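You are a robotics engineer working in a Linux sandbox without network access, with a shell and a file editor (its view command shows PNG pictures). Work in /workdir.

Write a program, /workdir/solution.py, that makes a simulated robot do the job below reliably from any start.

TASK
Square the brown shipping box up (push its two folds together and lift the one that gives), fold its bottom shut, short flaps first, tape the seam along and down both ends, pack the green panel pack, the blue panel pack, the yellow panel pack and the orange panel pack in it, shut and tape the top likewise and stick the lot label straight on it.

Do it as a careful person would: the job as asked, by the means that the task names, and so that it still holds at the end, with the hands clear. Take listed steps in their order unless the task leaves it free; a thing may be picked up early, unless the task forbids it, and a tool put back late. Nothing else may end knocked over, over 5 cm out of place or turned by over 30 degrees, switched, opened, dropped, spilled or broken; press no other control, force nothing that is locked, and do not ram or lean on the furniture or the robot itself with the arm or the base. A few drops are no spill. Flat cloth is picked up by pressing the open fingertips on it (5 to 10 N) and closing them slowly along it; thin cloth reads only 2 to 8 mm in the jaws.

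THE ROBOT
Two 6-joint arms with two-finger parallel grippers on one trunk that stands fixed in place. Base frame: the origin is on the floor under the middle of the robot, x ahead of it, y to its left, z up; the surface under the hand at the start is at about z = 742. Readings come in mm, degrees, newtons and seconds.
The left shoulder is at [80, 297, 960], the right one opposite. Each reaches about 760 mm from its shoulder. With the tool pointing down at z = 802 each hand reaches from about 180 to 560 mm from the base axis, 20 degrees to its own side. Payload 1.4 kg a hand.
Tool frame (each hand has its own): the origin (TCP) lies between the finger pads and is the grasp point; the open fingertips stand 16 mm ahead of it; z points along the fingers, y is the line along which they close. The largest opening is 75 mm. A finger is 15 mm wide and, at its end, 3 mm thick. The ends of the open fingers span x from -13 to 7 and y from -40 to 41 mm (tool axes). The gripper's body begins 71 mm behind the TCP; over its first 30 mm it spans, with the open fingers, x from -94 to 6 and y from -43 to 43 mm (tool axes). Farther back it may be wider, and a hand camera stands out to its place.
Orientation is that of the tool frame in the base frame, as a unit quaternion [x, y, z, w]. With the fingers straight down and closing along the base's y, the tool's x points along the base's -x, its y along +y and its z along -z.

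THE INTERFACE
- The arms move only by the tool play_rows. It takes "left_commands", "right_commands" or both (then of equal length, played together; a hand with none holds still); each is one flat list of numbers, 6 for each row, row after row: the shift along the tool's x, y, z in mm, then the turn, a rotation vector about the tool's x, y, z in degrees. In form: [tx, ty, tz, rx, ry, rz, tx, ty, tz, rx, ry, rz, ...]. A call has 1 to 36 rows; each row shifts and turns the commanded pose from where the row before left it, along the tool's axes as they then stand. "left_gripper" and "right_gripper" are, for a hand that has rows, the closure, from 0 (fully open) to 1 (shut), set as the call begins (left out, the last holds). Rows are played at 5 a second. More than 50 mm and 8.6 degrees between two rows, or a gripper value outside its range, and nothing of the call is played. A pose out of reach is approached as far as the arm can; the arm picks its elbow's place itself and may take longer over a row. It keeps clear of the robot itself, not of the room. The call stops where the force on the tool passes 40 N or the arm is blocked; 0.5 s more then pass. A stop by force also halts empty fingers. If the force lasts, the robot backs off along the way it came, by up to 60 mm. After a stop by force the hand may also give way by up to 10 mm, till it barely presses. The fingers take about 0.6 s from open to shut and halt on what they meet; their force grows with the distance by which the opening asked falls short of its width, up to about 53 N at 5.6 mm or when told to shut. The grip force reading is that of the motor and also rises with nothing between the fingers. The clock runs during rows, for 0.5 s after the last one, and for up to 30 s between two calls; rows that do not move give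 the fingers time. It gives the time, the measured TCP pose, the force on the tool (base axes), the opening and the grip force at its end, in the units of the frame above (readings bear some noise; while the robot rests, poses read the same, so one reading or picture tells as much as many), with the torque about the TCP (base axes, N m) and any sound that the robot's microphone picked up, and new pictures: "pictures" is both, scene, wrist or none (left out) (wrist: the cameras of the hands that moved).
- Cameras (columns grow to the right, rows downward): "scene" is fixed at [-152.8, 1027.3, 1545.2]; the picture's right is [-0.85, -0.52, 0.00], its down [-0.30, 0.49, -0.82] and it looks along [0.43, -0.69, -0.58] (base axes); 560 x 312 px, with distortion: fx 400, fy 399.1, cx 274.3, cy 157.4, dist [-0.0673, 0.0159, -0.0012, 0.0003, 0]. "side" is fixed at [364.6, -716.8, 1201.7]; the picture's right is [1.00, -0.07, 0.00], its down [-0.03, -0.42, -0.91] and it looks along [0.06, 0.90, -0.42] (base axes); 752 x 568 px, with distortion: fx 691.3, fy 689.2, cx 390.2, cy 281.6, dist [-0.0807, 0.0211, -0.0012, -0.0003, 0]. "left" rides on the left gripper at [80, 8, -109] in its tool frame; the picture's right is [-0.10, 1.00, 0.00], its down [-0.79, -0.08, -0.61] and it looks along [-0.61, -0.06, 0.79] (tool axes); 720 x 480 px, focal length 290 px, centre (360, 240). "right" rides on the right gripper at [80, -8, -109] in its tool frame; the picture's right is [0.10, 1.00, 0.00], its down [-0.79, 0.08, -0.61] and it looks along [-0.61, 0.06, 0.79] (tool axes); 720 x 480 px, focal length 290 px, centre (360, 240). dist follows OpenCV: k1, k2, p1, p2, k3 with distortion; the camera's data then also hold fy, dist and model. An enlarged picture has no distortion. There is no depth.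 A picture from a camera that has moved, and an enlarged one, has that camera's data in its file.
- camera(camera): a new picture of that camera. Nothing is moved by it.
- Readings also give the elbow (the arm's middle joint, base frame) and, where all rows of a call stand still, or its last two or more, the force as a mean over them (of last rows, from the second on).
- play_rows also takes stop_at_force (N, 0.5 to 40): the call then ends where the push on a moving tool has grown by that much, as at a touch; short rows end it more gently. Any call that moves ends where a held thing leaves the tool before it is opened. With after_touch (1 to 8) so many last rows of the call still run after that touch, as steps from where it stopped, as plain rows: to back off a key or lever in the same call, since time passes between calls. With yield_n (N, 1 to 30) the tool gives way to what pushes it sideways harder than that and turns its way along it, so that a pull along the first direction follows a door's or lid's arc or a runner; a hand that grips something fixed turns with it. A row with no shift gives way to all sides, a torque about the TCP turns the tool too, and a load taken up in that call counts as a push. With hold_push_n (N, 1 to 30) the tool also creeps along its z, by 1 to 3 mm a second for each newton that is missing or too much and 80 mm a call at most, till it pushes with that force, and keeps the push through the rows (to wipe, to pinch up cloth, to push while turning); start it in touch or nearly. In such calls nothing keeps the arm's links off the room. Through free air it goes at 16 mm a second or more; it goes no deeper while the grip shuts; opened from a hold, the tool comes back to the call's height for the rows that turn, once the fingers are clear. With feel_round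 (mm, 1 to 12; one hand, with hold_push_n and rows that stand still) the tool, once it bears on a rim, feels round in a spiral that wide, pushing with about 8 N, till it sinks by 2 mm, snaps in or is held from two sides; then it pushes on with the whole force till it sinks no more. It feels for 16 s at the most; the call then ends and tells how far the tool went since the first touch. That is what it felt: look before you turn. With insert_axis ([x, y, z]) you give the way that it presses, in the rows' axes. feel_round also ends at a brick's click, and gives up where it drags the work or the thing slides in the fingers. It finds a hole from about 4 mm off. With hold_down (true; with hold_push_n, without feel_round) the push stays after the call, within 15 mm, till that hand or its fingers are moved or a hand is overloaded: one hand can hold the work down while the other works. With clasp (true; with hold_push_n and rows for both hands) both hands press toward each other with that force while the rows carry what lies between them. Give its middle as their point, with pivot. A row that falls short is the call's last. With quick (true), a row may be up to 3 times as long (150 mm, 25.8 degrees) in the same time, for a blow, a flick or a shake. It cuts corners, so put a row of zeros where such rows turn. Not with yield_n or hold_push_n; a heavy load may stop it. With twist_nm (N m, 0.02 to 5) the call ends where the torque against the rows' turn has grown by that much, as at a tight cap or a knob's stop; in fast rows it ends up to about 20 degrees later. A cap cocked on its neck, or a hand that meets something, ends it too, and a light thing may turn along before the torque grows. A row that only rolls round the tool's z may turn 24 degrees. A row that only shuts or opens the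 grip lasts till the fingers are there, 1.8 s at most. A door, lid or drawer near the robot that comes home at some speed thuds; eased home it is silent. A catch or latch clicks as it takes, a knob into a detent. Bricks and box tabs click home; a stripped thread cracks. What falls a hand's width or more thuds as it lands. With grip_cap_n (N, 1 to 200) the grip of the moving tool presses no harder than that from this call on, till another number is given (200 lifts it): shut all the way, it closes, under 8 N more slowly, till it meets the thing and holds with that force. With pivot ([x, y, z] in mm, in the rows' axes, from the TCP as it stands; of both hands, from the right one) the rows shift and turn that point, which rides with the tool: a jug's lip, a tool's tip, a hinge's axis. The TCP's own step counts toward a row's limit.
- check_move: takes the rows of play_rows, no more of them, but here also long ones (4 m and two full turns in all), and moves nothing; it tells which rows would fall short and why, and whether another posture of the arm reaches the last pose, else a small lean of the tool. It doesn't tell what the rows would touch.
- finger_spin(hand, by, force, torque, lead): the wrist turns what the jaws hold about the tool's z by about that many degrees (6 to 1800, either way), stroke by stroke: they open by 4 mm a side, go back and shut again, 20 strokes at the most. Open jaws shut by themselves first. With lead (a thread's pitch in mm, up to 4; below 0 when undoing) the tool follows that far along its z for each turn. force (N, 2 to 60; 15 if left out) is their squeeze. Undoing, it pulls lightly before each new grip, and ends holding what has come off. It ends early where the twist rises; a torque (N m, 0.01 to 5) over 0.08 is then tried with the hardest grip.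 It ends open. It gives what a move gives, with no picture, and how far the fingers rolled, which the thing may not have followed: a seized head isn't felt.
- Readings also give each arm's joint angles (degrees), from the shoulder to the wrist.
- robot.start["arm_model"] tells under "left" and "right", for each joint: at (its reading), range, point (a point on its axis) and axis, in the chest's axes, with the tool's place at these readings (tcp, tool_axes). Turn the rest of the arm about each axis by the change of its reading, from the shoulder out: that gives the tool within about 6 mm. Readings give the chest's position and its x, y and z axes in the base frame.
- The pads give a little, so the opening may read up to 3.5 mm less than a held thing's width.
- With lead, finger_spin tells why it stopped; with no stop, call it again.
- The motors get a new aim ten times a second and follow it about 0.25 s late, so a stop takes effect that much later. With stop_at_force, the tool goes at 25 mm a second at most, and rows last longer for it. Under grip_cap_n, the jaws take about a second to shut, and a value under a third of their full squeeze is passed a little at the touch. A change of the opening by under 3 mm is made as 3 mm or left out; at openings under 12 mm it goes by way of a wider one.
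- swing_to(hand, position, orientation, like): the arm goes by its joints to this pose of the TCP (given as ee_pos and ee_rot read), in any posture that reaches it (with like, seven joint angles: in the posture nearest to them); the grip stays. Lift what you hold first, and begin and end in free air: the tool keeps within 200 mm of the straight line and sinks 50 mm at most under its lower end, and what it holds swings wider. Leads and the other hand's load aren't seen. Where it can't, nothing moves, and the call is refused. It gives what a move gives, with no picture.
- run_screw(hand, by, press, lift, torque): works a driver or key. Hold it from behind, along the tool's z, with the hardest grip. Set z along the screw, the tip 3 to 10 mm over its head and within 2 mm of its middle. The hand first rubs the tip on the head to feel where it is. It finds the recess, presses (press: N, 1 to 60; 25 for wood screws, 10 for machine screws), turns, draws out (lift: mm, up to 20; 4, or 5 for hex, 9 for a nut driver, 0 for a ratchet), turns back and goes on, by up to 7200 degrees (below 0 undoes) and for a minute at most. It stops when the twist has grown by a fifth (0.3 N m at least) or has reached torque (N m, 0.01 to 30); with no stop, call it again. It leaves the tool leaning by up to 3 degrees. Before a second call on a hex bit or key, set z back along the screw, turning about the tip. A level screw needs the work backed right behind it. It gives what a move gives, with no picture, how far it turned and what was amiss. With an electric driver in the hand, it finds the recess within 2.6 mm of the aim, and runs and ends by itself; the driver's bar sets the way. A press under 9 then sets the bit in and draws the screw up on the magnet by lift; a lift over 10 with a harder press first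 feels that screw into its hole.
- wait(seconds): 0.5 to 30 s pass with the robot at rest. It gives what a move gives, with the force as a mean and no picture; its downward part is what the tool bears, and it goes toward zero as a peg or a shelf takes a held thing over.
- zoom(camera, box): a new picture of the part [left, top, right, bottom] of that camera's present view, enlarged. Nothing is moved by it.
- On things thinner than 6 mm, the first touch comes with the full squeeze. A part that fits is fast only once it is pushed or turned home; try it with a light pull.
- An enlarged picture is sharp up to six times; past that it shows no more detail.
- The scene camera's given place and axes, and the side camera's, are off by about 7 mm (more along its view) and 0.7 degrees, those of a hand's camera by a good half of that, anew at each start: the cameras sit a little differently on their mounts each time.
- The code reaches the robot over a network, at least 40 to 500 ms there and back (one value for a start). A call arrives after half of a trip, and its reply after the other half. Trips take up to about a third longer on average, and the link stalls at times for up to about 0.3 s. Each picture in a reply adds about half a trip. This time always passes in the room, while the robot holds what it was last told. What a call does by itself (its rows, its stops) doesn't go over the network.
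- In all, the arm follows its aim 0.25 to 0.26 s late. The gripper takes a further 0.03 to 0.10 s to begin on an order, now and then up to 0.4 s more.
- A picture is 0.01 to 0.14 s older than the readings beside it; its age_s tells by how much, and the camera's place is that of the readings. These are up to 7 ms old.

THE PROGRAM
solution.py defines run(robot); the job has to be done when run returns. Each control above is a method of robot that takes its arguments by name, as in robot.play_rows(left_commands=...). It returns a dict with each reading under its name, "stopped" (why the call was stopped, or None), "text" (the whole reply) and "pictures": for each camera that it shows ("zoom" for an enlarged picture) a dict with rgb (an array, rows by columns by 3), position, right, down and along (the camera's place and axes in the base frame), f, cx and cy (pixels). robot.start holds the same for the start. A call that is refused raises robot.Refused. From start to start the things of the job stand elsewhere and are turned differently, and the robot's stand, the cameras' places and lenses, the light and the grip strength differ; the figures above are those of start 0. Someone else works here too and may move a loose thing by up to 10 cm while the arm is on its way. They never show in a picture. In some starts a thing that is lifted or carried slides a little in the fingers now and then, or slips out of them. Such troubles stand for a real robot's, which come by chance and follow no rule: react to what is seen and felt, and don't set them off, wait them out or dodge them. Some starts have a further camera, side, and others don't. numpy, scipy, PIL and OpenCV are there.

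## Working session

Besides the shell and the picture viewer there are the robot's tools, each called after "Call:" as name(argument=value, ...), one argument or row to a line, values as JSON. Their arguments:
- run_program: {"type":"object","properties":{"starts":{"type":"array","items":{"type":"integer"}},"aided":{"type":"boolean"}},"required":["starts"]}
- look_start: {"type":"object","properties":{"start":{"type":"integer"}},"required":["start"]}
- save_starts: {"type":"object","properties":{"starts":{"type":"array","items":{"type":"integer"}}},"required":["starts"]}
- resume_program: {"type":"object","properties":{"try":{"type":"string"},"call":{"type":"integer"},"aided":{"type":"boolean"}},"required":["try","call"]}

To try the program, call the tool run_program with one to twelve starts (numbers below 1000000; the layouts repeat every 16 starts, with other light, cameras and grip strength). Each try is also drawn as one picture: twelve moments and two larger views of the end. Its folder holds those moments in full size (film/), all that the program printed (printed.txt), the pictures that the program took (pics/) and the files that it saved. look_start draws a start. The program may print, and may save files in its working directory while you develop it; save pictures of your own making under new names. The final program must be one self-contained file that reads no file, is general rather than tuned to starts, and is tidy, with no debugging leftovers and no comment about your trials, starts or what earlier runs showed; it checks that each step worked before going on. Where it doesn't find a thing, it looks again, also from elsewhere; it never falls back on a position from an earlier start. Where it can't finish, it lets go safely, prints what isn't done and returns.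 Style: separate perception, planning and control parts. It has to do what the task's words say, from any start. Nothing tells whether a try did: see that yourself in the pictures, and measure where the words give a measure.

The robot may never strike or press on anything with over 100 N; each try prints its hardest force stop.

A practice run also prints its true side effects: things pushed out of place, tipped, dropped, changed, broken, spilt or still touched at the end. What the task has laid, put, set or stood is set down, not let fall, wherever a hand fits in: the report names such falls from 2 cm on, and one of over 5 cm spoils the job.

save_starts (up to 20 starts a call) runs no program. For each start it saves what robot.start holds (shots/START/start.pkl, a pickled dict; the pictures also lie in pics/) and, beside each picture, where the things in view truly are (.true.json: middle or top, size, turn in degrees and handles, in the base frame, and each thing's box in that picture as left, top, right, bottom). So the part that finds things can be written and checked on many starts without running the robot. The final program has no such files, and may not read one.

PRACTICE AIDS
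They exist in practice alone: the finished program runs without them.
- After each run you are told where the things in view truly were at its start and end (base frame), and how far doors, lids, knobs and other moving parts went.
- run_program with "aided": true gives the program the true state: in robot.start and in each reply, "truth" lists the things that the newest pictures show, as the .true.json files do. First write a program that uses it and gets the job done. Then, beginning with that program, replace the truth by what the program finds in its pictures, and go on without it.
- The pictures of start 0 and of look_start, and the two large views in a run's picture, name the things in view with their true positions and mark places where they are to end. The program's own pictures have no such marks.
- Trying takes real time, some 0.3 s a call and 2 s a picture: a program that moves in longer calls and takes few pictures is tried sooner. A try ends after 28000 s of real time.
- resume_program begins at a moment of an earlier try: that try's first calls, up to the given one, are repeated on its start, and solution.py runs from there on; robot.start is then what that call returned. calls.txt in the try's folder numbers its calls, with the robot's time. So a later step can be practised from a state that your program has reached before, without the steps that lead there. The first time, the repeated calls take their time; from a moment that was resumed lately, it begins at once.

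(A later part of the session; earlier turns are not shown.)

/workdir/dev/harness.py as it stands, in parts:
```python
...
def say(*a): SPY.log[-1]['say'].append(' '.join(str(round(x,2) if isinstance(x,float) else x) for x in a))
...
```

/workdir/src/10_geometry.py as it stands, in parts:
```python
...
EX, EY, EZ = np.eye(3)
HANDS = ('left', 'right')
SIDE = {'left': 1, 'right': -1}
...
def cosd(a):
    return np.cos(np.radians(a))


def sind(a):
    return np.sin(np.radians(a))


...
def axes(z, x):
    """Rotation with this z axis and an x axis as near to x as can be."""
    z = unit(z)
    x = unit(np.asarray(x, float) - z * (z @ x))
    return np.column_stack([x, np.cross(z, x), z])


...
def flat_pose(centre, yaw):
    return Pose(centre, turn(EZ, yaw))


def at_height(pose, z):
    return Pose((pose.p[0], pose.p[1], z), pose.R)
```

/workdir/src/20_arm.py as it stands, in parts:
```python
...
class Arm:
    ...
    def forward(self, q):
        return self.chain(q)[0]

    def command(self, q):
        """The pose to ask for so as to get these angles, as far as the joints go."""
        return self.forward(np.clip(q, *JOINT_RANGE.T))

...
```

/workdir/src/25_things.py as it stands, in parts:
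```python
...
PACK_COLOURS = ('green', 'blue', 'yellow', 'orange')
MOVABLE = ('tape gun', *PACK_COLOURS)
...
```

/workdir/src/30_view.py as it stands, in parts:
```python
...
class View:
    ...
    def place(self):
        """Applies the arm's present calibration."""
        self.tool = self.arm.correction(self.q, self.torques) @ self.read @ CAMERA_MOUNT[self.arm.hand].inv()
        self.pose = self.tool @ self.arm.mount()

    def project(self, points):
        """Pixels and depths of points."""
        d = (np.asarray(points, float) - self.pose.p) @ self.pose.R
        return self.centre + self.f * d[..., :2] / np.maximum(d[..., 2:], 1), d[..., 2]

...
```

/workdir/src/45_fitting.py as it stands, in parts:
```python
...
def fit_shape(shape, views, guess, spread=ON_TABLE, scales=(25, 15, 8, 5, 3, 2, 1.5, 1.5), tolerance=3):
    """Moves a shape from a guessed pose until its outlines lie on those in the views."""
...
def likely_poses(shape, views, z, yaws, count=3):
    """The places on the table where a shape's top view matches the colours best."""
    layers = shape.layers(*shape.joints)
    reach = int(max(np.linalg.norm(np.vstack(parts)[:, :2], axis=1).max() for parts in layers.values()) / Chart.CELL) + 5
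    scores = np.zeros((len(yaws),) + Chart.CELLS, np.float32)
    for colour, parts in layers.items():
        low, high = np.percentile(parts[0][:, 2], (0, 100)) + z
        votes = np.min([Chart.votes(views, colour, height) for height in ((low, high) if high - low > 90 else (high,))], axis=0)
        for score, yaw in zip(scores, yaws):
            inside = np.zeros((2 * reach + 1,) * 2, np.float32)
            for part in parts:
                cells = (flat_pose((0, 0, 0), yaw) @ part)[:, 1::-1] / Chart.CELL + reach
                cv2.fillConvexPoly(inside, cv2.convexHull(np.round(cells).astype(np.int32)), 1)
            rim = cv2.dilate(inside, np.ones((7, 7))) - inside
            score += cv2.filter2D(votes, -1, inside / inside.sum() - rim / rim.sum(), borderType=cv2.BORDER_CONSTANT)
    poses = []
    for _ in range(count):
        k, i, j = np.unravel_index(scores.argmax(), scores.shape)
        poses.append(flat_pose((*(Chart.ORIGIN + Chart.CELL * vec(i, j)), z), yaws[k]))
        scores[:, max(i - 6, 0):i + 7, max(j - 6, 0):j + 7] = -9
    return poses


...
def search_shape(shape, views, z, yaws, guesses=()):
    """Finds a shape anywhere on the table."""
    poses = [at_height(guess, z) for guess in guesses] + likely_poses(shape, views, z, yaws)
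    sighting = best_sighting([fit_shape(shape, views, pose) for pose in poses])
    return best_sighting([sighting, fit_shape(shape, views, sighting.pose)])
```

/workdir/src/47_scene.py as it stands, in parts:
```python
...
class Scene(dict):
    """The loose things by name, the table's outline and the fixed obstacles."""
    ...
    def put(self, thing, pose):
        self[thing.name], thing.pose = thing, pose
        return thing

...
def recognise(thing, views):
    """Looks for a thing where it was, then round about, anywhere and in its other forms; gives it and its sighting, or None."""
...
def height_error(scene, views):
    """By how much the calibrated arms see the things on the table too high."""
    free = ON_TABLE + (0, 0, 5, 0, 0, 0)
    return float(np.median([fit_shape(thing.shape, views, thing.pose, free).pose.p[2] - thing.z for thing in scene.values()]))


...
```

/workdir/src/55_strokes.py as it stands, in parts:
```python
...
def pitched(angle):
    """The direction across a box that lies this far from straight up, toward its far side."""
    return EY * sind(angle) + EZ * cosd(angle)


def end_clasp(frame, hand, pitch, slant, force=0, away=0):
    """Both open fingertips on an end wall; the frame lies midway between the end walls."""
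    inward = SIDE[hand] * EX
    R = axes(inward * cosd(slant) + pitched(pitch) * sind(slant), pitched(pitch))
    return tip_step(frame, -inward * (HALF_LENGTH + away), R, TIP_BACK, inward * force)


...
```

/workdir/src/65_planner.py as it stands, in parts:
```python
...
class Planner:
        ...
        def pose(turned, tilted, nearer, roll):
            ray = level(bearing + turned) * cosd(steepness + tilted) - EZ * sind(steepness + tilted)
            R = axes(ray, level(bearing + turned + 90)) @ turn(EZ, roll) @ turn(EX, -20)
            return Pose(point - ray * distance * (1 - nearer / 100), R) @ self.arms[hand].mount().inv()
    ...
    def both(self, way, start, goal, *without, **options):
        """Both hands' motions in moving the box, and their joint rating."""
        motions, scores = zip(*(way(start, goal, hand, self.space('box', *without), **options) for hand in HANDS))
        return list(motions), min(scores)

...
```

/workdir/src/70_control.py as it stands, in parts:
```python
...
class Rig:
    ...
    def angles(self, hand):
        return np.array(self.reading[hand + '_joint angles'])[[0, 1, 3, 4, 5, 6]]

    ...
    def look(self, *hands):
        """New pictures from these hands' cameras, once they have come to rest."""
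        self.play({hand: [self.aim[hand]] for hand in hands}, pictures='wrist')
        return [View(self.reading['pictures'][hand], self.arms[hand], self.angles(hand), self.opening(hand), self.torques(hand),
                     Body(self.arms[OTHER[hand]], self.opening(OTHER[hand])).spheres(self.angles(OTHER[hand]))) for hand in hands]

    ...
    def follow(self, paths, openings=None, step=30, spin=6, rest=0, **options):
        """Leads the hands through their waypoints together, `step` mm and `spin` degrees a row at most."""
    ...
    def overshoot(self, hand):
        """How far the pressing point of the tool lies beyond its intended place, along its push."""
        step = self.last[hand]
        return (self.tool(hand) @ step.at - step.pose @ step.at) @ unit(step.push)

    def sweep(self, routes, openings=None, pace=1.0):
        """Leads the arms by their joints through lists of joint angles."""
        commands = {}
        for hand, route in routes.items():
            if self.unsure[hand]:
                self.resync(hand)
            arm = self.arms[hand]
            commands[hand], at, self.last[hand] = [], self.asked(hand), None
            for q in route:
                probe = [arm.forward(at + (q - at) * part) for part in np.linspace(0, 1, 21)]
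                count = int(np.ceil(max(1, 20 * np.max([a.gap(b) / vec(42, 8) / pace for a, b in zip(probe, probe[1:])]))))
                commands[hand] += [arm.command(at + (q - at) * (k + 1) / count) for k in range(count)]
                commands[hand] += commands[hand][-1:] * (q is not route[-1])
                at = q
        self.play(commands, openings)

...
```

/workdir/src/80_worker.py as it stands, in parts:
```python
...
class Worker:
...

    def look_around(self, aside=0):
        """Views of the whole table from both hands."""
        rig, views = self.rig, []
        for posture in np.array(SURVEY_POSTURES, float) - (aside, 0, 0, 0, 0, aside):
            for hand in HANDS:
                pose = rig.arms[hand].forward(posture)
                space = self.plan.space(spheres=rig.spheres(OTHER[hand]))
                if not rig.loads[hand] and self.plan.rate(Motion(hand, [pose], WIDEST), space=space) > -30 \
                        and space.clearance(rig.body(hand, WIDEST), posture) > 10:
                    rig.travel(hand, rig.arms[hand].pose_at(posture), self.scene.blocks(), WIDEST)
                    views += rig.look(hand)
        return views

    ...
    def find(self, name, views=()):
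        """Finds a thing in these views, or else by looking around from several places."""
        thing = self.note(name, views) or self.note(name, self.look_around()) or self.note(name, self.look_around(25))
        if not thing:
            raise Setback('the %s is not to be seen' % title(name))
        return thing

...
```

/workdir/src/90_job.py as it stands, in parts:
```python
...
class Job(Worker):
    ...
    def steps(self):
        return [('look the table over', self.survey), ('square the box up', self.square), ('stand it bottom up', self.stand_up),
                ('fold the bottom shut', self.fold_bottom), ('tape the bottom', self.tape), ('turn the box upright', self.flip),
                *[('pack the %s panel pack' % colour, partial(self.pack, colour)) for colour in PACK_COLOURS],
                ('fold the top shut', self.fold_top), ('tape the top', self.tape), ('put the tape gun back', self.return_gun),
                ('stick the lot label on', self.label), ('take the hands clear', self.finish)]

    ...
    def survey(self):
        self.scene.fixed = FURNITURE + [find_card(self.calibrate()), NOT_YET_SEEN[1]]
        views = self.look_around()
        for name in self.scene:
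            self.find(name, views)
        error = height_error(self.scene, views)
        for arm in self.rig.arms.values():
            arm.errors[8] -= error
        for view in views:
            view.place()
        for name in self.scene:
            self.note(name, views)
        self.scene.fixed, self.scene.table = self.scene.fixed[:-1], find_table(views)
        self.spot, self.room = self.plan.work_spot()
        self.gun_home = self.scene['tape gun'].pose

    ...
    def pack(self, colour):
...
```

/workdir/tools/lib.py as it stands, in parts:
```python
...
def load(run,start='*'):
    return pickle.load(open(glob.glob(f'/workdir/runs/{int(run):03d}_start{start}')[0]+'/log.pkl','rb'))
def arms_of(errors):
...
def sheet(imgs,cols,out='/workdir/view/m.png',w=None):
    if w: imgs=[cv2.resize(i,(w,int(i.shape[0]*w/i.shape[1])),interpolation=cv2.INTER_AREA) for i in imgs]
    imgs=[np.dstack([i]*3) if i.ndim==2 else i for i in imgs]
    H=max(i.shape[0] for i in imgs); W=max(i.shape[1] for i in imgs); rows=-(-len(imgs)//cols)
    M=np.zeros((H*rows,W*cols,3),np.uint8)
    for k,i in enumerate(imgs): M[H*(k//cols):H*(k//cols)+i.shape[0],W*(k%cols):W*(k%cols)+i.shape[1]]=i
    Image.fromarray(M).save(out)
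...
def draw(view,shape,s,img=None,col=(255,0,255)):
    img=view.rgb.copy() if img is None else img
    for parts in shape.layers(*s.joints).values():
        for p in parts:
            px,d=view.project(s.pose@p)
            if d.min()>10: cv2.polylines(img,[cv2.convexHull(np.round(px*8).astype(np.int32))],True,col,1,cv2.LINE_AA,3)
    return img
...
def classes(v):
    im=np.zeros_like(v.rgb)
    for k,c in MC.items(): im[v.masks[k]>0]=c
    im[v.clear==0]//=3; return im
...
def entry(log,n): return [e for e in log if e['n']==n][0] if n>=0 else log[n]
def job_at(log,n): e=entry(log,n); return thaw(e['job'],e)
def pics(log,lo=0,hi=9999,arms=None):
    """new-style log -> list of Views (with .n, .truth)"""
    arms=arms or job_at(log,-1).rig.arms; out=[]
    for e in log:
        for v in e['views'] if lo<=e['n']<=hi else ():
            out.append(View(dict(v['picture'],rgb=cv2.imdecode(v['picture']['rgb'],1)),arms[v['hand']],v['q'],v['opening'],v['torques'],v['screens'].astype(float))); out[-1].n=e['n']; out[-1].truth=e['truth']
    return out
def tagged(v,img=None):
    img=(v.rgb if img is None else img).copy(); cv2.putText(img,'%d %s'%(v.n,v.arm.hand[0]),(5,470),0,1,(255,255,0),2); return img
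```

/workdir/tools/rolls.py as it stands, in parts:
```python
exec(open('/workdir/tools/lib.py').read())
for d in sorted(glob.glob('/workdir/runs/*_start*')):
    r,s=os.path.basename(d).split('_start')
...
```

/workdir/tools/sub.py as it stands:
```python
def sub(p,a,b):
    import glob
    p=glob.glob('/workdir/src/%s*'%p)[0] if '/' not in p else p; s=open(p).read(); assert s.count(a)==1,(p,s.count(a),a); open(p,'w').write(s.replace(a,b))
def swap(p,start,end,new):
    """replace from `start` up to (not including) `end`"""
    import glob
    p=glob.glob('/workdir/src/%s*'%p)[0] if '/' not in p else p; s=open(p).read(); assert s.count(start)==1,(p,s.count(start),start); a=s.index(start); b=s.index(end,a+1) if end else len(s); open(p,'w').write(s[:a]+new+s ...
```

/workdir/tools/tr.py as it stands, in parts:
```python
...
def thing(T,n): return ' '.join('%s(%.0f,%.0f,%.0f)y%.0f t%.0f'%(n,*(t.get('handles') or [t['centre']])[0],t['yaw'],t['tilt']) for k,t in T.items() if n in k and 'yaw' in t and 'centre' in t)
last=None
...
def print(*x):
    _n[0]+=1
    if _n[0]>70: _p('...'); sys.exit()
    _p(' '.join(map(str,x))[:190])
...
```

```bash
cd /workdir && cat > dev/x1.py <<'E'
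def main(job):
    rig=job.rig
    motions,score=job.plan.both(job.plan.roll, job.scene['box'].pose, job.spot, *MOVABLE)
    print(score, job.scene['box'].pose.p, job.spot.p, job.spot.yaw)
    for k in range(1,len(motions[0].steps)):
        rig.follow({m.hand:[m.steps[k]] for m in motions}, step=10)
        say('k',k,[ (round(float(rig.overshoot(h)),1) if rig.last[h].push.any() else None) for h in HANDS],rig.angles('left'),rig.angles('right'))
        if k in (3,5,7,9,11,13): rig.look(*HANDS)
        else: SPY.camera(camera='scene')
E
./build.py 75_90:269 dev/x1.py; python3 tools/tr.py 075 90 269 272 -a -h | cut -c1-250
```

```text
resume 075_start90 call 269 step 2
269 500s move_box>perform>confirm_box    box(454,34,744)y-86 t0 w87 B0/-0/0/0 T0/-0/-0/0
       conf [459.4  42.1 741.9] -87.2 [82.8] share 0.7 doubt 1.81
270 509s stand_up>move_box>perform LR  l[450,126,888] F[-3,-2,0] w75.0 r[436,-160,886] F[0,1,-1] w75.0 box(478,2,744)y-94 t0 w79 B0/2/0/0 T-0/-0/-0/0
271 510s stand_up>move_box>perform LR  l[458,131,889] F[-2,-3,-1] w75.0 r[437,-166,890] F[-2,2,0] w75.0 
       need look at the work 20.0
272 513s face>go>travel L  l[366,62,1060] F[-2,1,-2] w75.0 
       need look at the work 20.0
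```

Call:
resume_program(
  try="075_start90",
  call=269,
  aided=true,
)

```text
start 90: the program ran to its end; ended at 500 s after 1 calls; force stops 0; side effects: none; picture: runs/076_start90/film.png
truly, at the start (base frame, mm): brown shipping box middle [486.0, 90.0, 744.0], turned -81.0 degrees; green panel pack middle [336.0, 258.0, 761.0], turned 88.0 degrees; brown shipping box inside top [442.0, 83.0, 820.0], turned -81.0 degrees; blue panel pack middle [649.0, 292.0, 760.0], turned 0.0 degrees; yellow panel pack middle [384.0, -229.0, 761.0], turned -80.0 degrees; orange panel pack middle [565.0, -235.0, 760.0], turned 22.0 degrees; lot label middle [537.0, 397.0, 815.0], turned -48.0 degrees; brown shipping box back bottom flap middle [421.0, -71.0, 753.0], turned to 0.0 degrees (shut 90.0, open 0.0); brown shipping box right bottom flap middle [430.0, -106.0, 746.0], turned to -0.0 degrees (shut 90.0, open 0.0); brown shipping box left bottom flap middle [396.0, 112.0, 750.0], turned to 0.0 degrees (shut 90.0, open 0.0); brown shipping box front bottom flap middle [398.0, 77.0, 744.0], turned to 0.0 degrees (shut 90.0, open 0.0); brown shipping box left wall middle [480.0, 125.0, 750.0], turned to 2.0 degrees (shut 90.0, open 0.0); brown shipping box back wall middle [509.0, -58.0, 753.0], turned to 178.0 degrees (shut 90.0, open 0.0); brown shipping box right wall middle [514.0, -93.0, 746.0], turned to 2.0 degrees (shut 90.0, open 0.0); brown shipping box left top flap middle [564.0, 138.0, 750.0], turned to 0.0 degrees (shut 90.0, open 0.0); brown shipping box back top flap middle [596.0, -44.0, 753.0], turned to 0.0 degrees (shut 90.0, open 0.0)
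truly, at the end (base frame, mm): brown shipping box middle [454.0, 34.0, 744.0], turned -86.0 degrees; green panel pack middle [336.0, 258.0, 761.0], turned 88.0 degrees; brown shipping box inside top [409.0, 31.0, 820.0], turned -86.0 degrees; blue panel pack middle [649.0, 292.0, 760.0], turned 0.0 degrees; yellow panel pack middle [403.0, -255.0, 760.0], turned -83.0 degrees; orange panel pack middle [565.0, -235.0, 760.0], turned 22.0 degrees; lot label middle [537.0, 397.0, 815.0], turned -48.0 degrees; brown shipping box right wall middle [463.0, -81.0, 821.0], turned to 87.3 degrees (shut 90.0, open 0.0); brown shipping box left wall middle [445.0, 142.0, 821.0], turned to 87.3 degrees (shut 90.0, open 0.0); brown shipping box right bottom flap middle [378.0, -87.0, 820.0], turned to -0.0 degrees (shut 90.0, open 0.0); brown shipping box left bottom flap middle [361.0, 136.0, 821.0], turned to 0.0 degrees (shut 90.0, open 0.0); brown shipping box right top flap middle [548.0, -74.0, 820.0], turned to -0.0 degrees (shut 90.0, open 0.0); brown shipping box left top flap middle [530.0, 149.0, 821.0], turned to 0.0 degrees (shut 90.0, open 0.0); brown shipping box back wall middle [454.0, 27.0, 897.0], turned to 92.7 degrees (shut 90.0, open 0.0); brown shipping box back bottom flap middle [366.0, 20.0, 897.0], turned to 0.0 degrees (shut 90.0, open 0.0); brown shipping box back top flap middle [543.0, 34.0, 897.0], turned to 0.0 degrees (shut 90.0, open 0.0)
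truly, parts that move: brown shipping box back bottom flap turns from 90 (shut) to 0 (open) degrees: 0 at the start, 0 to 0 on the way, 0 at the end; brown shipping box right bottom flap turns from 90 (shut) to 0 (open) degrees: -0 at the start, -0 to -0 on the way, -0 at the end; brown shipping box left bottom flap turns from 90 (shut) to 0 (open) degrees: 0 at the start, 0 to 0 on the way, 0 at the end; brown shipping box front bottom flap turns from 90 (shut) to 0 (open) degrees: 0 at the start, 0 to 0 on the way, 0 at the end; brown shipping box left wall turns from 90 (shut) to 0 (open) degrees: 2 at the start, 2 to 135 on the way, 87.3 at the end; brown shipping box back wall turns from 90 (shut) to 0 (open) degrees: 178 at the start, 45 to 178 on the way, 92.7 at the end; brown shipping box right wall turns from 90 (shut) to 0 (open) degrees: 2 at the start, 2 to 135 on the way, 87.3 at the end; brown shipping box left top flap turns from 90 (shut) to 0 (open) degrees: 0 at the start, 0 to 0 on the way, 0 at the end
[269] 14.245159058806493 [451.1  33.6 742. ] [425. -20. 742.] -92.85714285714286
[269] EXC step 2 Setback('a move was refused (row 1 steps farther than a row can; nothing moved)')
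[269] ['run:2497', 'main:2515', 'follow:1729', 'play:1679', 'call:1667']
```

```bash
cd /workdir && sed -i 's/^    for k in range(1,len/    rig.last=dict.fromkeys(HANDS)\n    for k in range(1,len/' dev/x1.py && ./build.py 75_90:269 dev/x1.py
```

```text
resume 075_start90 call 269 step 2
```

Call:
resume_program(
  try="075_start90",
  call=269,
  aided=true,
)

```text
start 90: the program ran to its end; ended at 523 s after 36 calls; force stops 0; side effects: none; picture: runs/077_start90/film.png
truly, at the start (base frame, mm): brown shipping box middle [486.0, 90.0, 744.0], turned -81.0 degrees; green panel pack middle [336.0, 258.0, 761.0], turned 88.0 degrees; brown shipping box inside top [442.0, 83.0, 820.0], turned -81.0 degrees; blue panel pack middle [649.0, 292.0, 760.0], turned 0.0 degrees; yellow panel pack middle [384.0, -229.0, 761.0], turned -80.0 degrees; orange panel pack middle [565.0, -235.0, 760.0], turned 22.0 degrees; lot label middle [537.0, 397.0, 815.0], turned -48.0 degrees; brown shipping box back bottom flap middle [421.0, -71.0, 753.0], turned to 0.0 degrees (shut 90.0, open 0.0); brown shipping box right bottom flap middle [430.0, -106.0, 746.0], turned to -0.0 degrees (shut 90.0, open 0.0); brown shipping box left bottom flap middle [396.0, 112.0, 750.0], turned to 0.0 degrees (shut 90.0, open 0.0); brown shipping box front bottom flap middle [398.0, 77.0, 744.0], turned to 0.0 degrees (shut 90.0, open 0.0); brown shipping box left wall middle [480.0, 125.0, 750.0], turned to 2.0 degrees (shut 90.0, open 0.0); brown shipping box back wall middle [509.0, -58.0, 753.0], turned to 178.0 degrees (shut 90.0, open 0.0); brown shipping box right wall middle [514.0, -93.0, 746.0], turned to 2.0 degrees (shut 90.0, open 0.0); brown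 shipping box left top flap middle [564.0, 138.0, 750.0], turned to 0.0 degrees (shut 90.0, open 0.0); brown shipping box back top flap middle [596.0, -44.0, 753.0], turned to 0.0 degrees (shut 90.0, open 0.0)
truly, at the end (base frame, mm): brown shipping box middle [478.0, -5.0, 744.0], turned -93.0 degrees; green panel pack middle [336.0, 258.0, 761.0], turned 88.0 degrees; blue panel pack middle [649.0, 292.0, 760.0], turned 0.0 degrees; yellow panel pack middle [403.0, -255.0, 760.0], turned -83.0 degrees; orange panel pack middle [565.0, -235.0, 760.0], turned 22.0 degrees; lot label middle [537.0, 397.0, 815.0], turned -48.0 degrees; brown shipping box left wall middle [483.0, 98.0, 820.0], turned to 83.3 degrees (shut 90.0, open 0.0); brown shipping box right wall middle [472.0, -126.0, 820.0], turned to 83.3 degrees (shut 90.0, open 0.0); brown shipping box left bottom flap middle [398.0, 102.0, 820.0], turned to 0.2 degrees (shut 90.0, open 0.0); brown shipping box right bottom flap middle [388.0, -121.0, 820.0], turned to 1.5 degrees (shut 90.0, open 0.0); brown shipping box left top flap middle [568.0, 94.0, 820.0], turned to 0.0 degrees (shut 90.0, open 0.0); brown shipping box right top flap middle [557.0, -130.0, 820.0], turned to -0.0 degrees (shut 90.0, open 0.0); brown shipping box back wall middle [477.0, -23.0, 896.0], turned to 96.7 degrees (shut 90.0, open 0.0); brown shipping box back bottom flap middle [389.0, -18.0, 896.0], turned to 0.0 degrees (shut 90.0, open 0.0); brown shipping box back top flap middle [566.0, -27.0, 896.0], turned to 0.0 degrees (shut 90.0, open 0.0); brown shipping box front bottom flap middle [389.0, -1.0, 744.0], turned to 0.1 degrees (shut 90.0, open 0.0)
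truly, parts that move: brown shipping box back bottom flap turns from 90 (shut) to 0 (open) degrees: 0 at the start, 0 to 0 on the way, 0 at the end; brown shipping box right bottom flap turns from 90 (shut) to 0 (open) degrees: -0 at the start, -0 to 6.2 on the way, 1.5 at the end; brown shipping box left bottom flap turns from 90 (shut) to 0 (open) degrees: 0 at the start, 0 to 0.2 on the way, 0.2 at the end; brown shipping box front bottom flap turns from 90 (shut) to 0 (open) degrees: 0 at the start, 0 to 0.1 on the way, 0.1 at the end; brown shipping box left wall turns from 90 (shut) to 0 (open) degrees: 2 at the start, 2 to 90.5 on the way, 83.3 at the end; brown shipping box back wall turns from 90 (shut) to 0 (open) degrees: 178 at the start, 89.5 to 178 on the way, 96.7 at the end; brown shipping box right wall turns from 90 (shut) to 0 (open) degrees: 2 at the start, 2 to 90.5 on the way, 83.3 at the end; brown shipping box left top flap turns from 90 (shut) to 0 (open) degrees: 0 at the start, 0 to 0 on the way, 0 at the end
[269] 14.245159058806493 [451.1  33.6 742. ] [425. -20. 742.] -92.85714285714286
```

```bash
cd /workdir && python3 tools/tr.py 077 90 269 310 -h | cut -c1-230; cat > /tmp/a.py <<'E'
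exec(open('tools/lib.py').read())
log=load(77,90)
vs=pics(log)
sheet([tagged(v) for v in vs[:8]],4,w=480)
E
python3 /tmp/a.py
```

```text
269 500s __init__    box(454,34,744)y-86 t0 w87 B0/-0/0/0 T0/-0/-0/0
       PRINT 14.25 [451.1  33.6 742. ] [425. -20. 742.] -92.86
270 501s main LR  l[415,171,857] F[0,0,1] w75.0 r[453,-97,839] F[-1,-1,1] w75.0 box(454,34,744)y-86 t0 w88 B0/-0/0/0 T0/-0/-0/0
       k 1 [None, None] [ -3.7  37.  151.3 -75.4  13.6 -86.9] [  8.4  48.2 136.4 -78.1  18.6 -89.5]
272 502s main LR  l[412,165,857] F[-1,1,-1] w74.8 r[452,-91,839] F[0,-1,0] w75.0 box(454,35,744)y-86 t0 w90 B0/-0/0/0 T0/-0/-0/0
       overshoot left 1.51
       overshoot right -0.59
       k 2 [1.5, -0.6] [ -2.6  37.5 151.4 -77.1  13.7 -85.9] [  9.2  48.8 136.1 -79.4  18.6 -88.7]
274 503s main LR  l[411,163,856] F[-1,4,1] w75.0 r[450,-89,839] F[2,-3,-1] w75.0 box(453,34,744)y-86 t0 w90 B0/-0/0/0 T0/-0/-0/0
       overshoot left 2.78
       overshoot right 1.14
       k 3 [2.8, 1.1] [ -2.4  37.7 151.6 -77.4  13.6 -85.5] [  9.5  48.8 136.3 -79.6  18.5 -88.7]
277 505s main LR  l[410,163,868] F[0,4,-1] w75.0 r[449,-89,851] F[1,-5,-1] w75.0 box(450,34,755)y-86 t1 w90 B0/-0/0/0 T0/-0/-0/0
       overshoot left 2.78
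       overshoot right 1.1
       k 4 [2.8, 1.1] [ -2.4  33.7 152.3 -73.8  13.7 -85.3] [  9.5  45.2 137.4 -76.6  18.6 -88.7]
279 507s main LR  l[416,156,898] F[-1,2,-2] w75.0 r[447,-97,882] F[0,-3,-2] w75.0 box(425,25,786)y-87 t16 w90 B0/-0/0/0 T0/-0/-0/0
       overshoot left 1.47
       overshoot right 2.09
       k 5 [1.5, 2.1] [ -1.2  18.1 145.1 -37.   13.6 -84.1] [  8.5  30.3 137.1 -50.3  18.2 -84.6]
282 509s main LR  l[423,148,919] F[0,5,-1] w75.0 r[446,-105,906] F[0,-2,-2] w75.0 box(402,17,816)y-88 t31 w90 B0/-0/0/0 T0/-0/-0/0
       overshoot left 1.12
       overshoot right 2.24
       k 6 [1.1, 2.2] [  0.   14.6 132.9  -7.4  13.1 -82.7] [  7.1  21.8 130.6 -22.6  17.3 -82. ]
284 510s main LR  l[432,140,934] F[0,2,-1] w75.0 r[444,-113,918] F[-3,-2,-1] w75.0 box(481,13,802)y-89 t2 w89 B0/0/0/0 T0/-0/-0/0
       overshoot left 0.49
       overshoot right 3.28
       k 7 [0.5, 3.3] [  1.2  18.2 118.2  18.3  12.9 -82.7] [  5.8  20.1 122.1  -0.2  16.5 -78.5]
286 511s main    box(481,13,802)y-89 t2 w89 B0/0/0/0 T0/-0/0/0
287 513s main LR  l[437,130,930] F[0,3,0] w75.0 r[444,-122,924] F[2,-3,0] w75.0 box(454,4,800)y-89 t12 w87 B0/0/0/0 T0/-0/0/0
       overshoot left 0.58
       overshoot right 2.88
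       k 8 [0.6, 2.9] [  2.6  26.2 105.   37.4  12.4 -81.9] [  4.2  22.9 111.8  21.4  15.3 -78.5]
289 514s main LR  l[441,121,917] F[-3,0,-1] w75.0 r[441,-132,912] F[-3,-2,-1] w75.0 box(444,-4,783)y-90 t17 w86 B0/0/0/0 T0/-0/0/0
       overshoot left 0.22
       overshoot right 2.16
       k 9 [0.2, 2.2] [  3.8  37.1  90.9  56.5  11.8 -82.7] [  2.6  30.  102.3  39.7  14.4 -79.6]
292 516s main LR  l[446,110,905] F[0,2,1] w75.0 r[435,-142,891] F[-4,-2,0] w75.0 box(459,-8,763)y-91 t9 w83 B0/5/0/0 T0/-0/0/0
       overshoot left 1.27
       overshoot right 2.09
       k 10 [1.3, 2.1] [  4.9  48.8  76.8  73.5   9.5 -83.3] [  1.   39.   93.7  55.8  13.3 -81. ]
294 517s main LR  l[448,108,894] F[2,4,2] w74.8 r[436,-142,883] F[-2,-3,0] w75.0 box(475,-13,755)y-91 t6 w82 B0/6/0/0 T0/-0/0/0
       overshoot left 2.68
       overshoot right 2.32
       k 11 [2.7, 2.3] [  5.   50.1  77.2  70.8   9.3 -82.3] [  1.   39.9  94.1  54.1  13.4 -80.8]
297 519s main LR  l[448,108,893] F[1,6,4] w74.8 r[436,-142,880] F[-1,-7,1] w75.0 box(475,-13,754)y-91 t5 w82 B0/6/0/0 T0/-0/0/0
       overshoot left 2.99
       overshoot right 2.16
       k 12 [3.0, 2.2] [  5.   50.1  77.5  70.3   9.  -82. ] [  1.   40.3  94.2  53.5  13.4 -80.5]
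299 520s main LR  l[448,110,889] F[1,2,2] w75.0 r[436,-144,874] F[0,-2,0] w75.0 box(476,-13,751)y-91 t4 w84 B0/5/0/0 T0/-0/0/0
       overshoot left 1.42
       overshoot right 0.69
       k 13 [1.4, 0.7] [  4.9  50.9  76.7  71.6   9.7 -83. ] [  0.8  40.9  94.4  52.9  14.  -79.9]
302 522s main LR  l[446,115,880] F[4,2,-1] w75.0 r[436,-149,875] F[-1,0,1] w75.0 box(478,-5,744)y-93 t0 w83 B0/2/0/0 T0/-0/0/0
       k 14 [None, None] [  4.5  52.1  75.9  73.7  11.6 -85. ] [  0.1  41.4  93.4  56.   14.1 -83.1]
304 523s main LR  l[455,130,888] F[-4,-4,0] w75.0 r[436,-164,892] F[-2,1,0] w75.0 
       k 15 [None, None] [  2.6  53.3  71.6  81.1  12.6 -93.7] [ -2.3  42.   88.9  68.3  14.2 -92. ]
```

View /workdir/view/m.png

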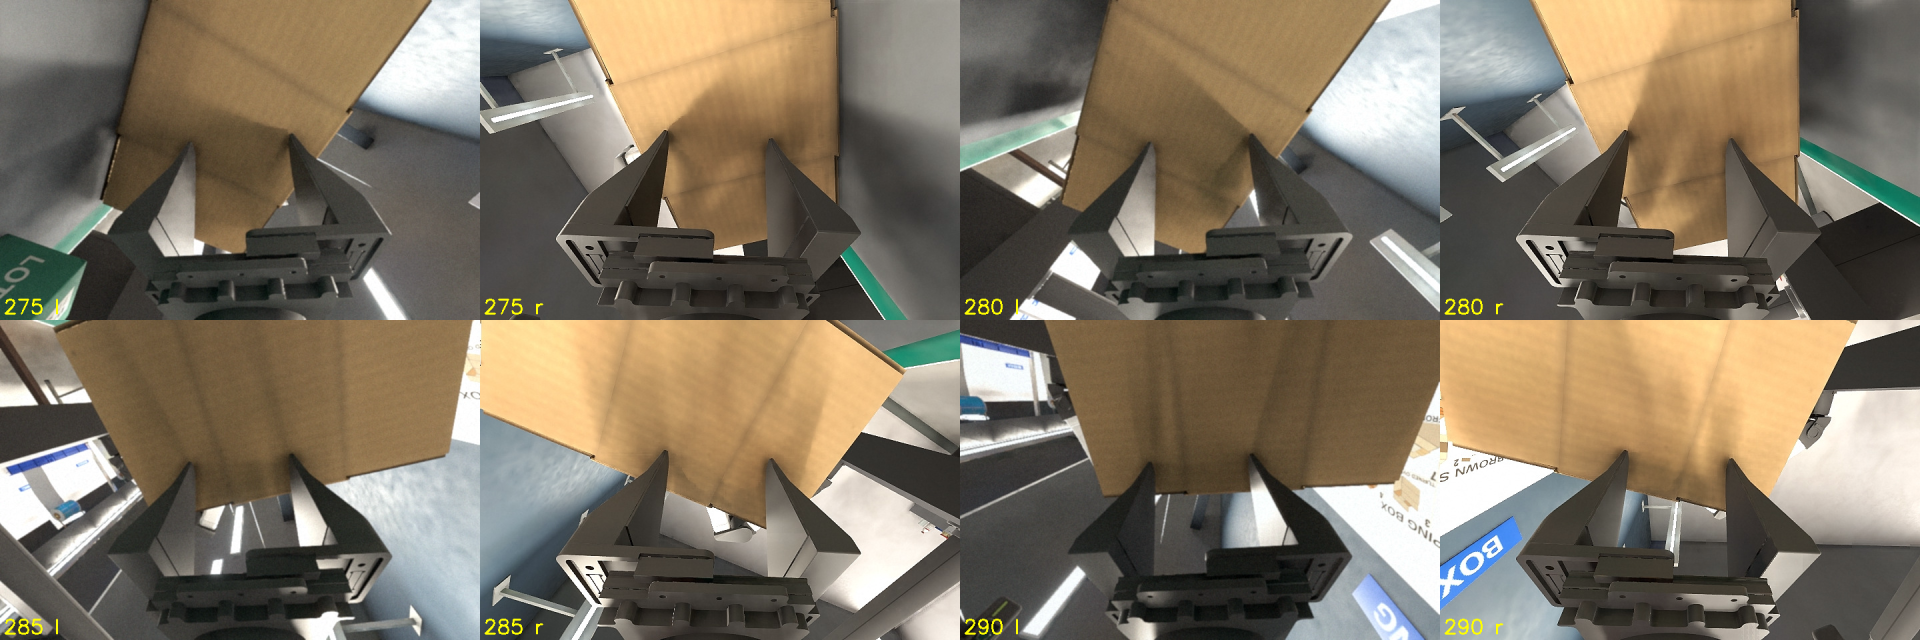

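```bash
cd /workdir && cat > /tmp/a.py <<'E'
exec(open('tools/lib.py').read())
log=load(75,90)
arms=job_at(log,37).rig.arms
vs=pics(log,23,38,arms)
ims=[]
for name,p,yaw in (('orange',(563,-235,780),22),('blue',(643,290,780),0)):
    t=pack(name); s=fit_shape(t.shape,vs,flat_pose(p,yaw)); print(name,s.pose.p,s.pose.yaw,s.share,s.doubt)
    s2=search_shape(t.shape,vs,t.z,t.yaws); print('  search',s2.pose.p,s2.share,s2.doubt,[q.p for q in likely_poses(t.shape,vs,t.z,t.yaws)])
    for v in vs:
        px,d=v.project(s.pose.p)
        if d>0 and 0<px[0]<720 and 0<px[1]<400:
            x,y=np.clip(px.astype(int),(50,40),(670,440))
            for im in (draw(v,t.shape,s),draw(v,t.shape,s,classes(v))): ims.append(cv2.resize(im[y-40:y+40,x-50:x+50],None,fx=2.5,fy=2.5))
sheet(ims,6)
E
python3 /tmp/a.py
```

```text
orange [ 563.1 -236.1  776.1] 23.27675578878363 0.8710271144461356 0.8615609742562265
  search [331.3 257.  780.7] 0.35816451861400783 0.7656964729194027 [array([332., 256., 780.]), array([ 380., -232.,  780.]), array([264., 672., 780.])]
blue [640.9 285.  778.1] 10.360201786374908 0.6127280371248576 1.5249316900597334
  search [331.3 257.  780.7] 0.35816449910334575 0.7656968165227123 [array([332., 256., 780.]), array([ 380., -232.,  780.]), array([264., 672., 780.])]
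```

View /workdir/view/m.png

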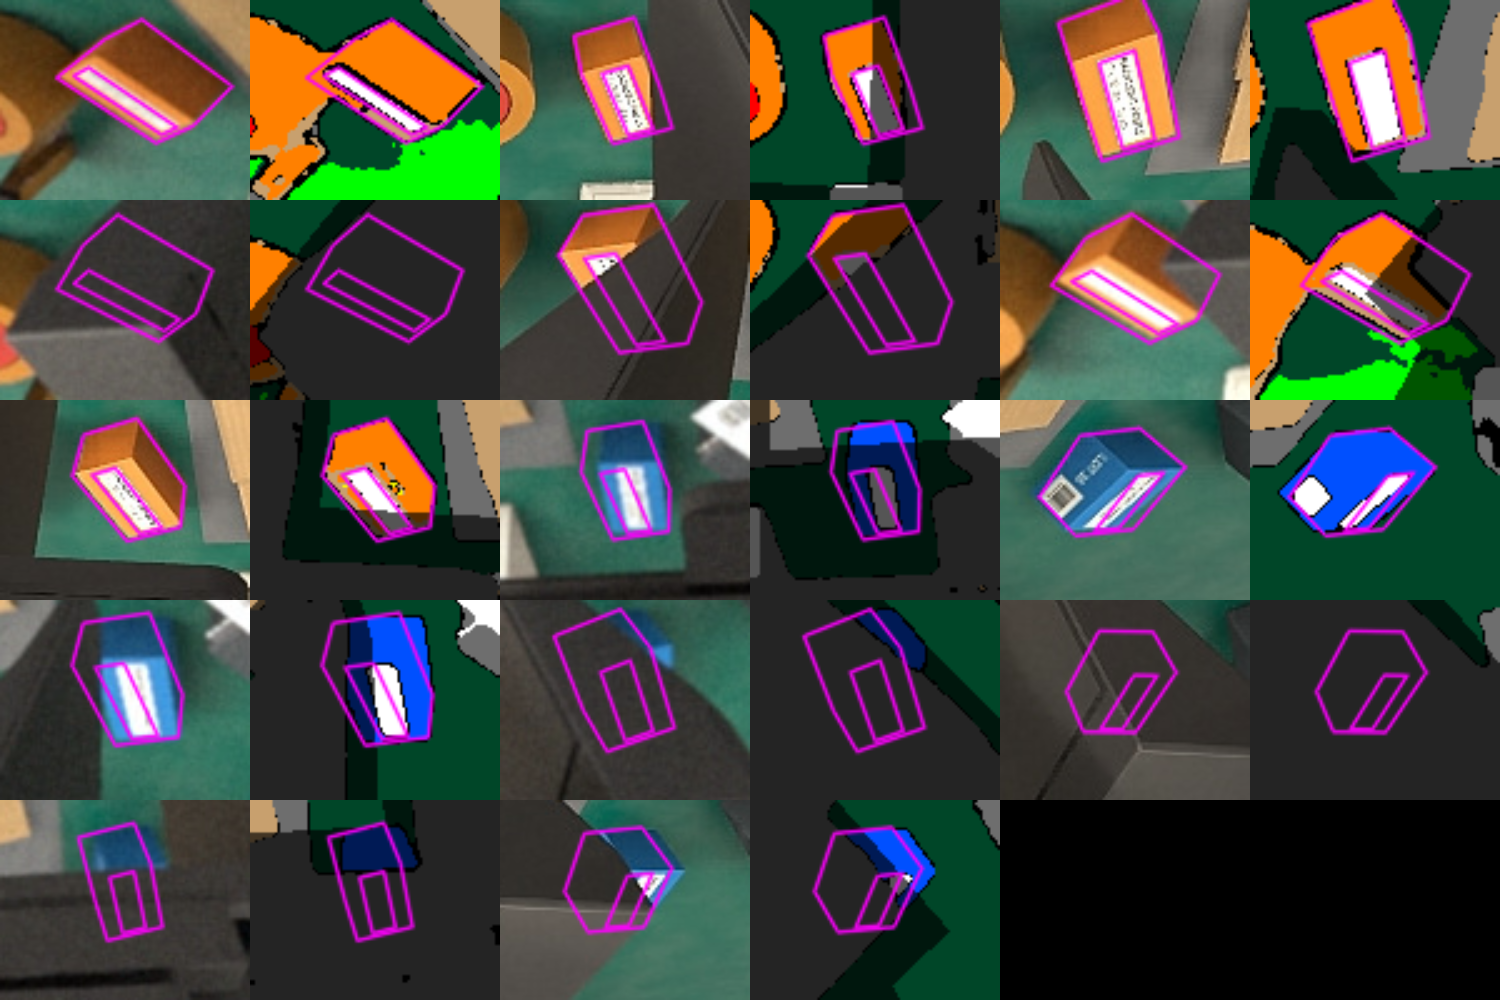

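```bash
cd /workdir && cat > /tmp/e.py <<'E'
exec(open('tools/sub.py').read())
sub('45',"""    for colour, parts in layers.items():
        low, high""","""    for weight, (colour, parts) in zip((1, .3), layers.items()):
        low, high""")
sub('45',"score += cv2.filter2D(","score += weight * cv2.filter2D(")
sub('90',"""        for name in self.scene:
            self.find(name, views)
        error =""","""        for name in self.scene:
            self.note(name, views)
        error =""")
sub('90',"""        for name in self.scene:
            self.note(name, views)
        self.scene.fixed, self""","""        for name in self.scene:
            self.find(name, views)
        self.scene.fixed, self""")
sub('47',"""    return float(np.median([fit_shape(thing.shape, views, thing.pose, free).pose.p[2] - thing.z for thing in scene.values()]))""",
"""    errors = [fit_shape(thing.shape, views, thing.pose, free).pose.p[2] - thing.z for thing in scene.values() if thing.pose]
    return float(np.median(errors or 0))""")
sub('70',"probe = [arm.forward(at","probe = [arm.command(at")
sub('55','''    """Both open fingertips on an end wall; the frame lies midway between the end walls."""
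    inward = SIDE[hand] * EX
    R = axes(inward * cosd(slant) + pitched(pitch) * sind(slant), pitched(pitch))''',
'''    """Both open fingertips on an end wall, the lower one a little ahead; the frame lies midway between the end walls."""
    inward = SIDE[hand] * EX
    R = axes(inward * cosd(slant) + pitched(pitch) * sind(slant) + pitched(pitch - 90) * sind(1.5), pitched(pitch))''')
E
python3 /tmp/e.py; cat > tools/surveys.py <<'E'
exec(open('/workdir/tools/lib.py').read())
for d in sorted(glob.glob('/workdir/runs/*_start*'))[int(sys.argv[2])::2]:
    r,s=os.path.basename(d).split('_start')
    if int(r)<int(sys.argv[1]) or not os.path.exists(d+'/log.pkl'): continue
    log=pickle.load(open(d+'/log.pkl','rb'))
    if log[0]['n']: continue
    ns=[e['n'] for e in log if e['where'][:2]==['survey','look_around'] and e['n']<45]
    arms=job_at(log,ns[1]).rig.arms; vs=pics(log,ns[0],ns[-1],arms); sc=Scene(); out=[]
    def note():
        o=[]
        for n in sc:
            f=recognise(sc[n],vs); o.append('%.2f'%f[1].share if f else ' -- ')
            if f: sc.put(f[0],at_height(f[1].pose,f[0].z))
        return ' '.join(o)
    a=note(); e=height_error(sc,vs)
    for arm in arms.values(): arm.errors[8]-=e
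    for v in vs: v.place()
    b=note(); T=log[0]['truth']; T={**entry(log,ns[-1])['truth'],**T}
    off=[np.linalg.norm(sc[c].pose.p[:2]-T[c+' panel pack']['middle'][:2]) for c in PACK_COLOURS if sc[c].pose and c+' panel pack' in T]
    print(r,s,a,'| %.1f |'%e,b,np.array(off),flush=True)
E
(python3 tools/surveys.py 70 0 > /tmp/s0 &  python3 tools/surveys.py 70 1 > /tmp/s1; wait); cat /tmp/s0 /tmp/s1; ./build.py 75_90:269 dev/x1.py
```

```text
resume 075_start90 call 269 step 2Traceback (most recent call last):
  File "/workdir/tools/surveys.py", line 19, in <module>
    off=[np.linalg.norm(sc[c].pose.p[:2]-T[c+' panel pack']['middle'][:2]) for c in PACK_COLOURS if sc[c].pose and c+' panel pack' in T]
                                         ~~~~~~~~~~~~~~~~~~^^^^^^^^^^
KeyError: 'middle'
Traceback (most recent call last):
  File "/workdir/tools/surveys.py", line 19, in <module>
    off=[np.linalg.norm(sc[c].pose.p[:2]-T[c+' panel pack']['middle'][:2]) for c in PACK_COLOURS if sc[c].pose and c+' panel pack' in T]
                                         ~~~~~~~~~~~~~~~~~~^^^^^^^^^^
KeyError: 'middle'
```

Call:
resume_program(
  try="075_start90",
  call=269,
  aided=true,
)

```text
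start 90: the program ran to its end; ended at 523 s after 36 calls; force stops 0; side effects: none; picture: runs/078_start90/film.png
truly, at the start (base frame, mm): brown shipping box middle [486.0, 90.0, 744.0], turned -81.0 degrees; green panel pack middle [336.0, 258.0, 761.0], turned 88.0 degrees; brown shipping box inside top [442.0, 83.0, 820.0], turned -81.0 degrees; blue panel pack middle [649.0, 292.0, 760.0], turned 0.0 degrees; yellow panel pack middle [384.0, -229.0, 761.0], turned -80.0 degrees; orange panel pack middle [565.0, -235.0, 760.0], turned 22.0 degrees; lot label middle [537.0, 397.0, 815.0], turned -48.0 degrees; brown shipping box back bottom flap middle [421.0, -71.0, 753.0], turned to 0.0 degrees (shut 90.0, open 0.0); brown shipping box right bottom flap middle [430.0, -106.0, 746.0], turned to -0.0 degrees (shut 90.0, open 0.0); brown shipping box left bottom flap middle [396.0, 112.0, 750.0], turned to 0.0 degrees (shut 90.0, open 0.0); brown shipping box front bottom flap middle [398.0, 77.0, 744.0], turned to 0.0 degrees (shut 90.0, open 0.0); brown shipping box left wall middle [480.0, 125.0, 750.0], turned to 2.0 degrees (shut 90.0, open 0.0); brown shipping box back wall middle [509.0, -58.0, 753.0], turned to 178.0 degrees (shut 90.0, open 0.0); brown shipping box right wall middle [514.0, -93.0, 746.0], turned to 2.0 degrees (shut 90.0, open 0.0); brown shipping box left top flap middle [564.0, 138.0, 750.0], turned to 0.0 degrees (shut 90.0, open 0.0); brown shipping box back top flap middle [596.0, -44.0, 753.0], turned to 0.0 degrees (shut 90.0, open 0.0)
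truly, at the end (base frame, mm): brown shipping box middle [349.0, -11.0, 868.0], turned -91.0 degrees; green panel pack middle [336.0, 258.0, 761.0], turned 88.0 degrees; brown shipping box inside top [426.0, -13.0, 913.0], turned -91.0 degrees; blue panel pack middle [649.0, 292.0, 760.0], turned 0.0 degrees; yellow panel pack middle [403.0, -255.0, 760.0], turned -83.0 degrees; orange panel pack middle [565.0, -235.0, 760.0], turned 22.0 degrees; lot label middle [537.0, 397.0, 815.0], turned -48.0 degrees; brown shipping box left wall middle [429.0, 95.0, 868.0], turned to 87.0 degrees (shut 90.0, open 0.0); brown shipping box right wall middle [423.0, -129.0, 868.0], turned to 87.0 degrees (shut 90.0, open 0.0); brown shipping box right bottom flap middle [423.0, -129.0, 953.0], turned to -0.0 degrees (shut 90.0, open 0.0); brown shipping box left bottom flap middle [429.0, 95.0, 953.0], turned to 0.0 degrees (shut 90.0, open 0.0); brown shipping box left top flap middle [429.0, 95.0, 784.0], turned to 0.0 degrees (shut 90.0, open 0.0); brown shipping box right top flap middle [423.0, -129.0, 784.0], turned to -0.0 degrees (shut 90.0, open 0.0); brown shipping box back wall middle [502.0, -23.0, 868.0], turned to 93.0 degrees (shut 90.0, open 0.0); brown shipping box back bottom flap middle [502.0, -23.0, 957.0], turned to 0.0 degrees (shut 90.0, open 0.0); brown shipping box front bottom flap middle [349.0, -11.0, 957.0], turned to 0.0 degrees (shut 90.0, open 0.0)
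truly, parts that move: brown shipping box back bottom flap turns from 90 (shut) to 0 (open) degrees: 0 at the start, 0 to 0 on the way, 0 at the end; brown shipping box right bottom flap turns from 90 (shut) to 0 (open) degrees: -0 at the start, -0 to -0 on the way, -0 at the end; brown shipping box left bottom flap turns from 90 (shut) to 0 (open) degrees: 0 at the start, 0 to 0 on the way, 0 at the end; brown shipping box front bottom flap turns from 90 (shut) to 0 (open) degrees: 0 at the start, 0 to 0 on the way, 0 at the end; brown shipping box left wall turns from 90 (shut) to 0 (open) degrees: 2 at the start, 2 to 88.7 on the way, 87 at the end; brown shipping box back wall turns from 90 (shut) to 0 (open) degrees: 178 at the start, 91.4 to 178 on the way, 93 at the end; brown shipping box right wall turns from 90 (shut) to 0 (open) degrees: 2 at the start, 2 to 88.6 on the way, 87 at the end; brown shipping box left top flap turns from 90 (shut) to 0 (open) degrees: 0 at the start, 0 to 0 on the way, 0 at the end
[269] 13.95619063499511 [451.1  33.6 742. ] [425. -20. 742.] -92.85714285714286
```

```bash
cd /workdir && python3 tools/tr.py 078 90 269 310 | grep box | cut -c1-60; python3 - <<'E'
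exec(open('tools/lib.py').read())
print(load(78,90)[0]['truth']['green panel pack'])
E
```

```text
269 500s __init__    box(454,34,744)y-86 t0 w87 B0/-0/0/0 T0
272 502s main LR   box(454,36,744)y-86 t0 w88 B0/-0/0/0 T0/-
274 503s main LR   box(453,36,744)y-85 t0 w89 B0/-0/0/0 T0/-
277 505s main LR   box(450,36,754)y-85 t1 w88 B0/-0/0/0 T0/-
279 507s main LR   box(424,27,785)y-86 t17 w88 B0/-0/0/0 T0/
280 507s main>look LR   box(423,27,785)y-86 t17 w88 B0/-0/0/
282 509s main LR   box(400,19,816)y-87 t34 w87 B0/-0/0/0 T0/
{'name': 'green panel pack', 'centre': [336.0, 258.0, 761.0], 'size': [82.0, 46.0, 40.0], 'yaw': 88.0, 'tilt': 2, 'foot_top_z': [740.0, 782.0]}
```

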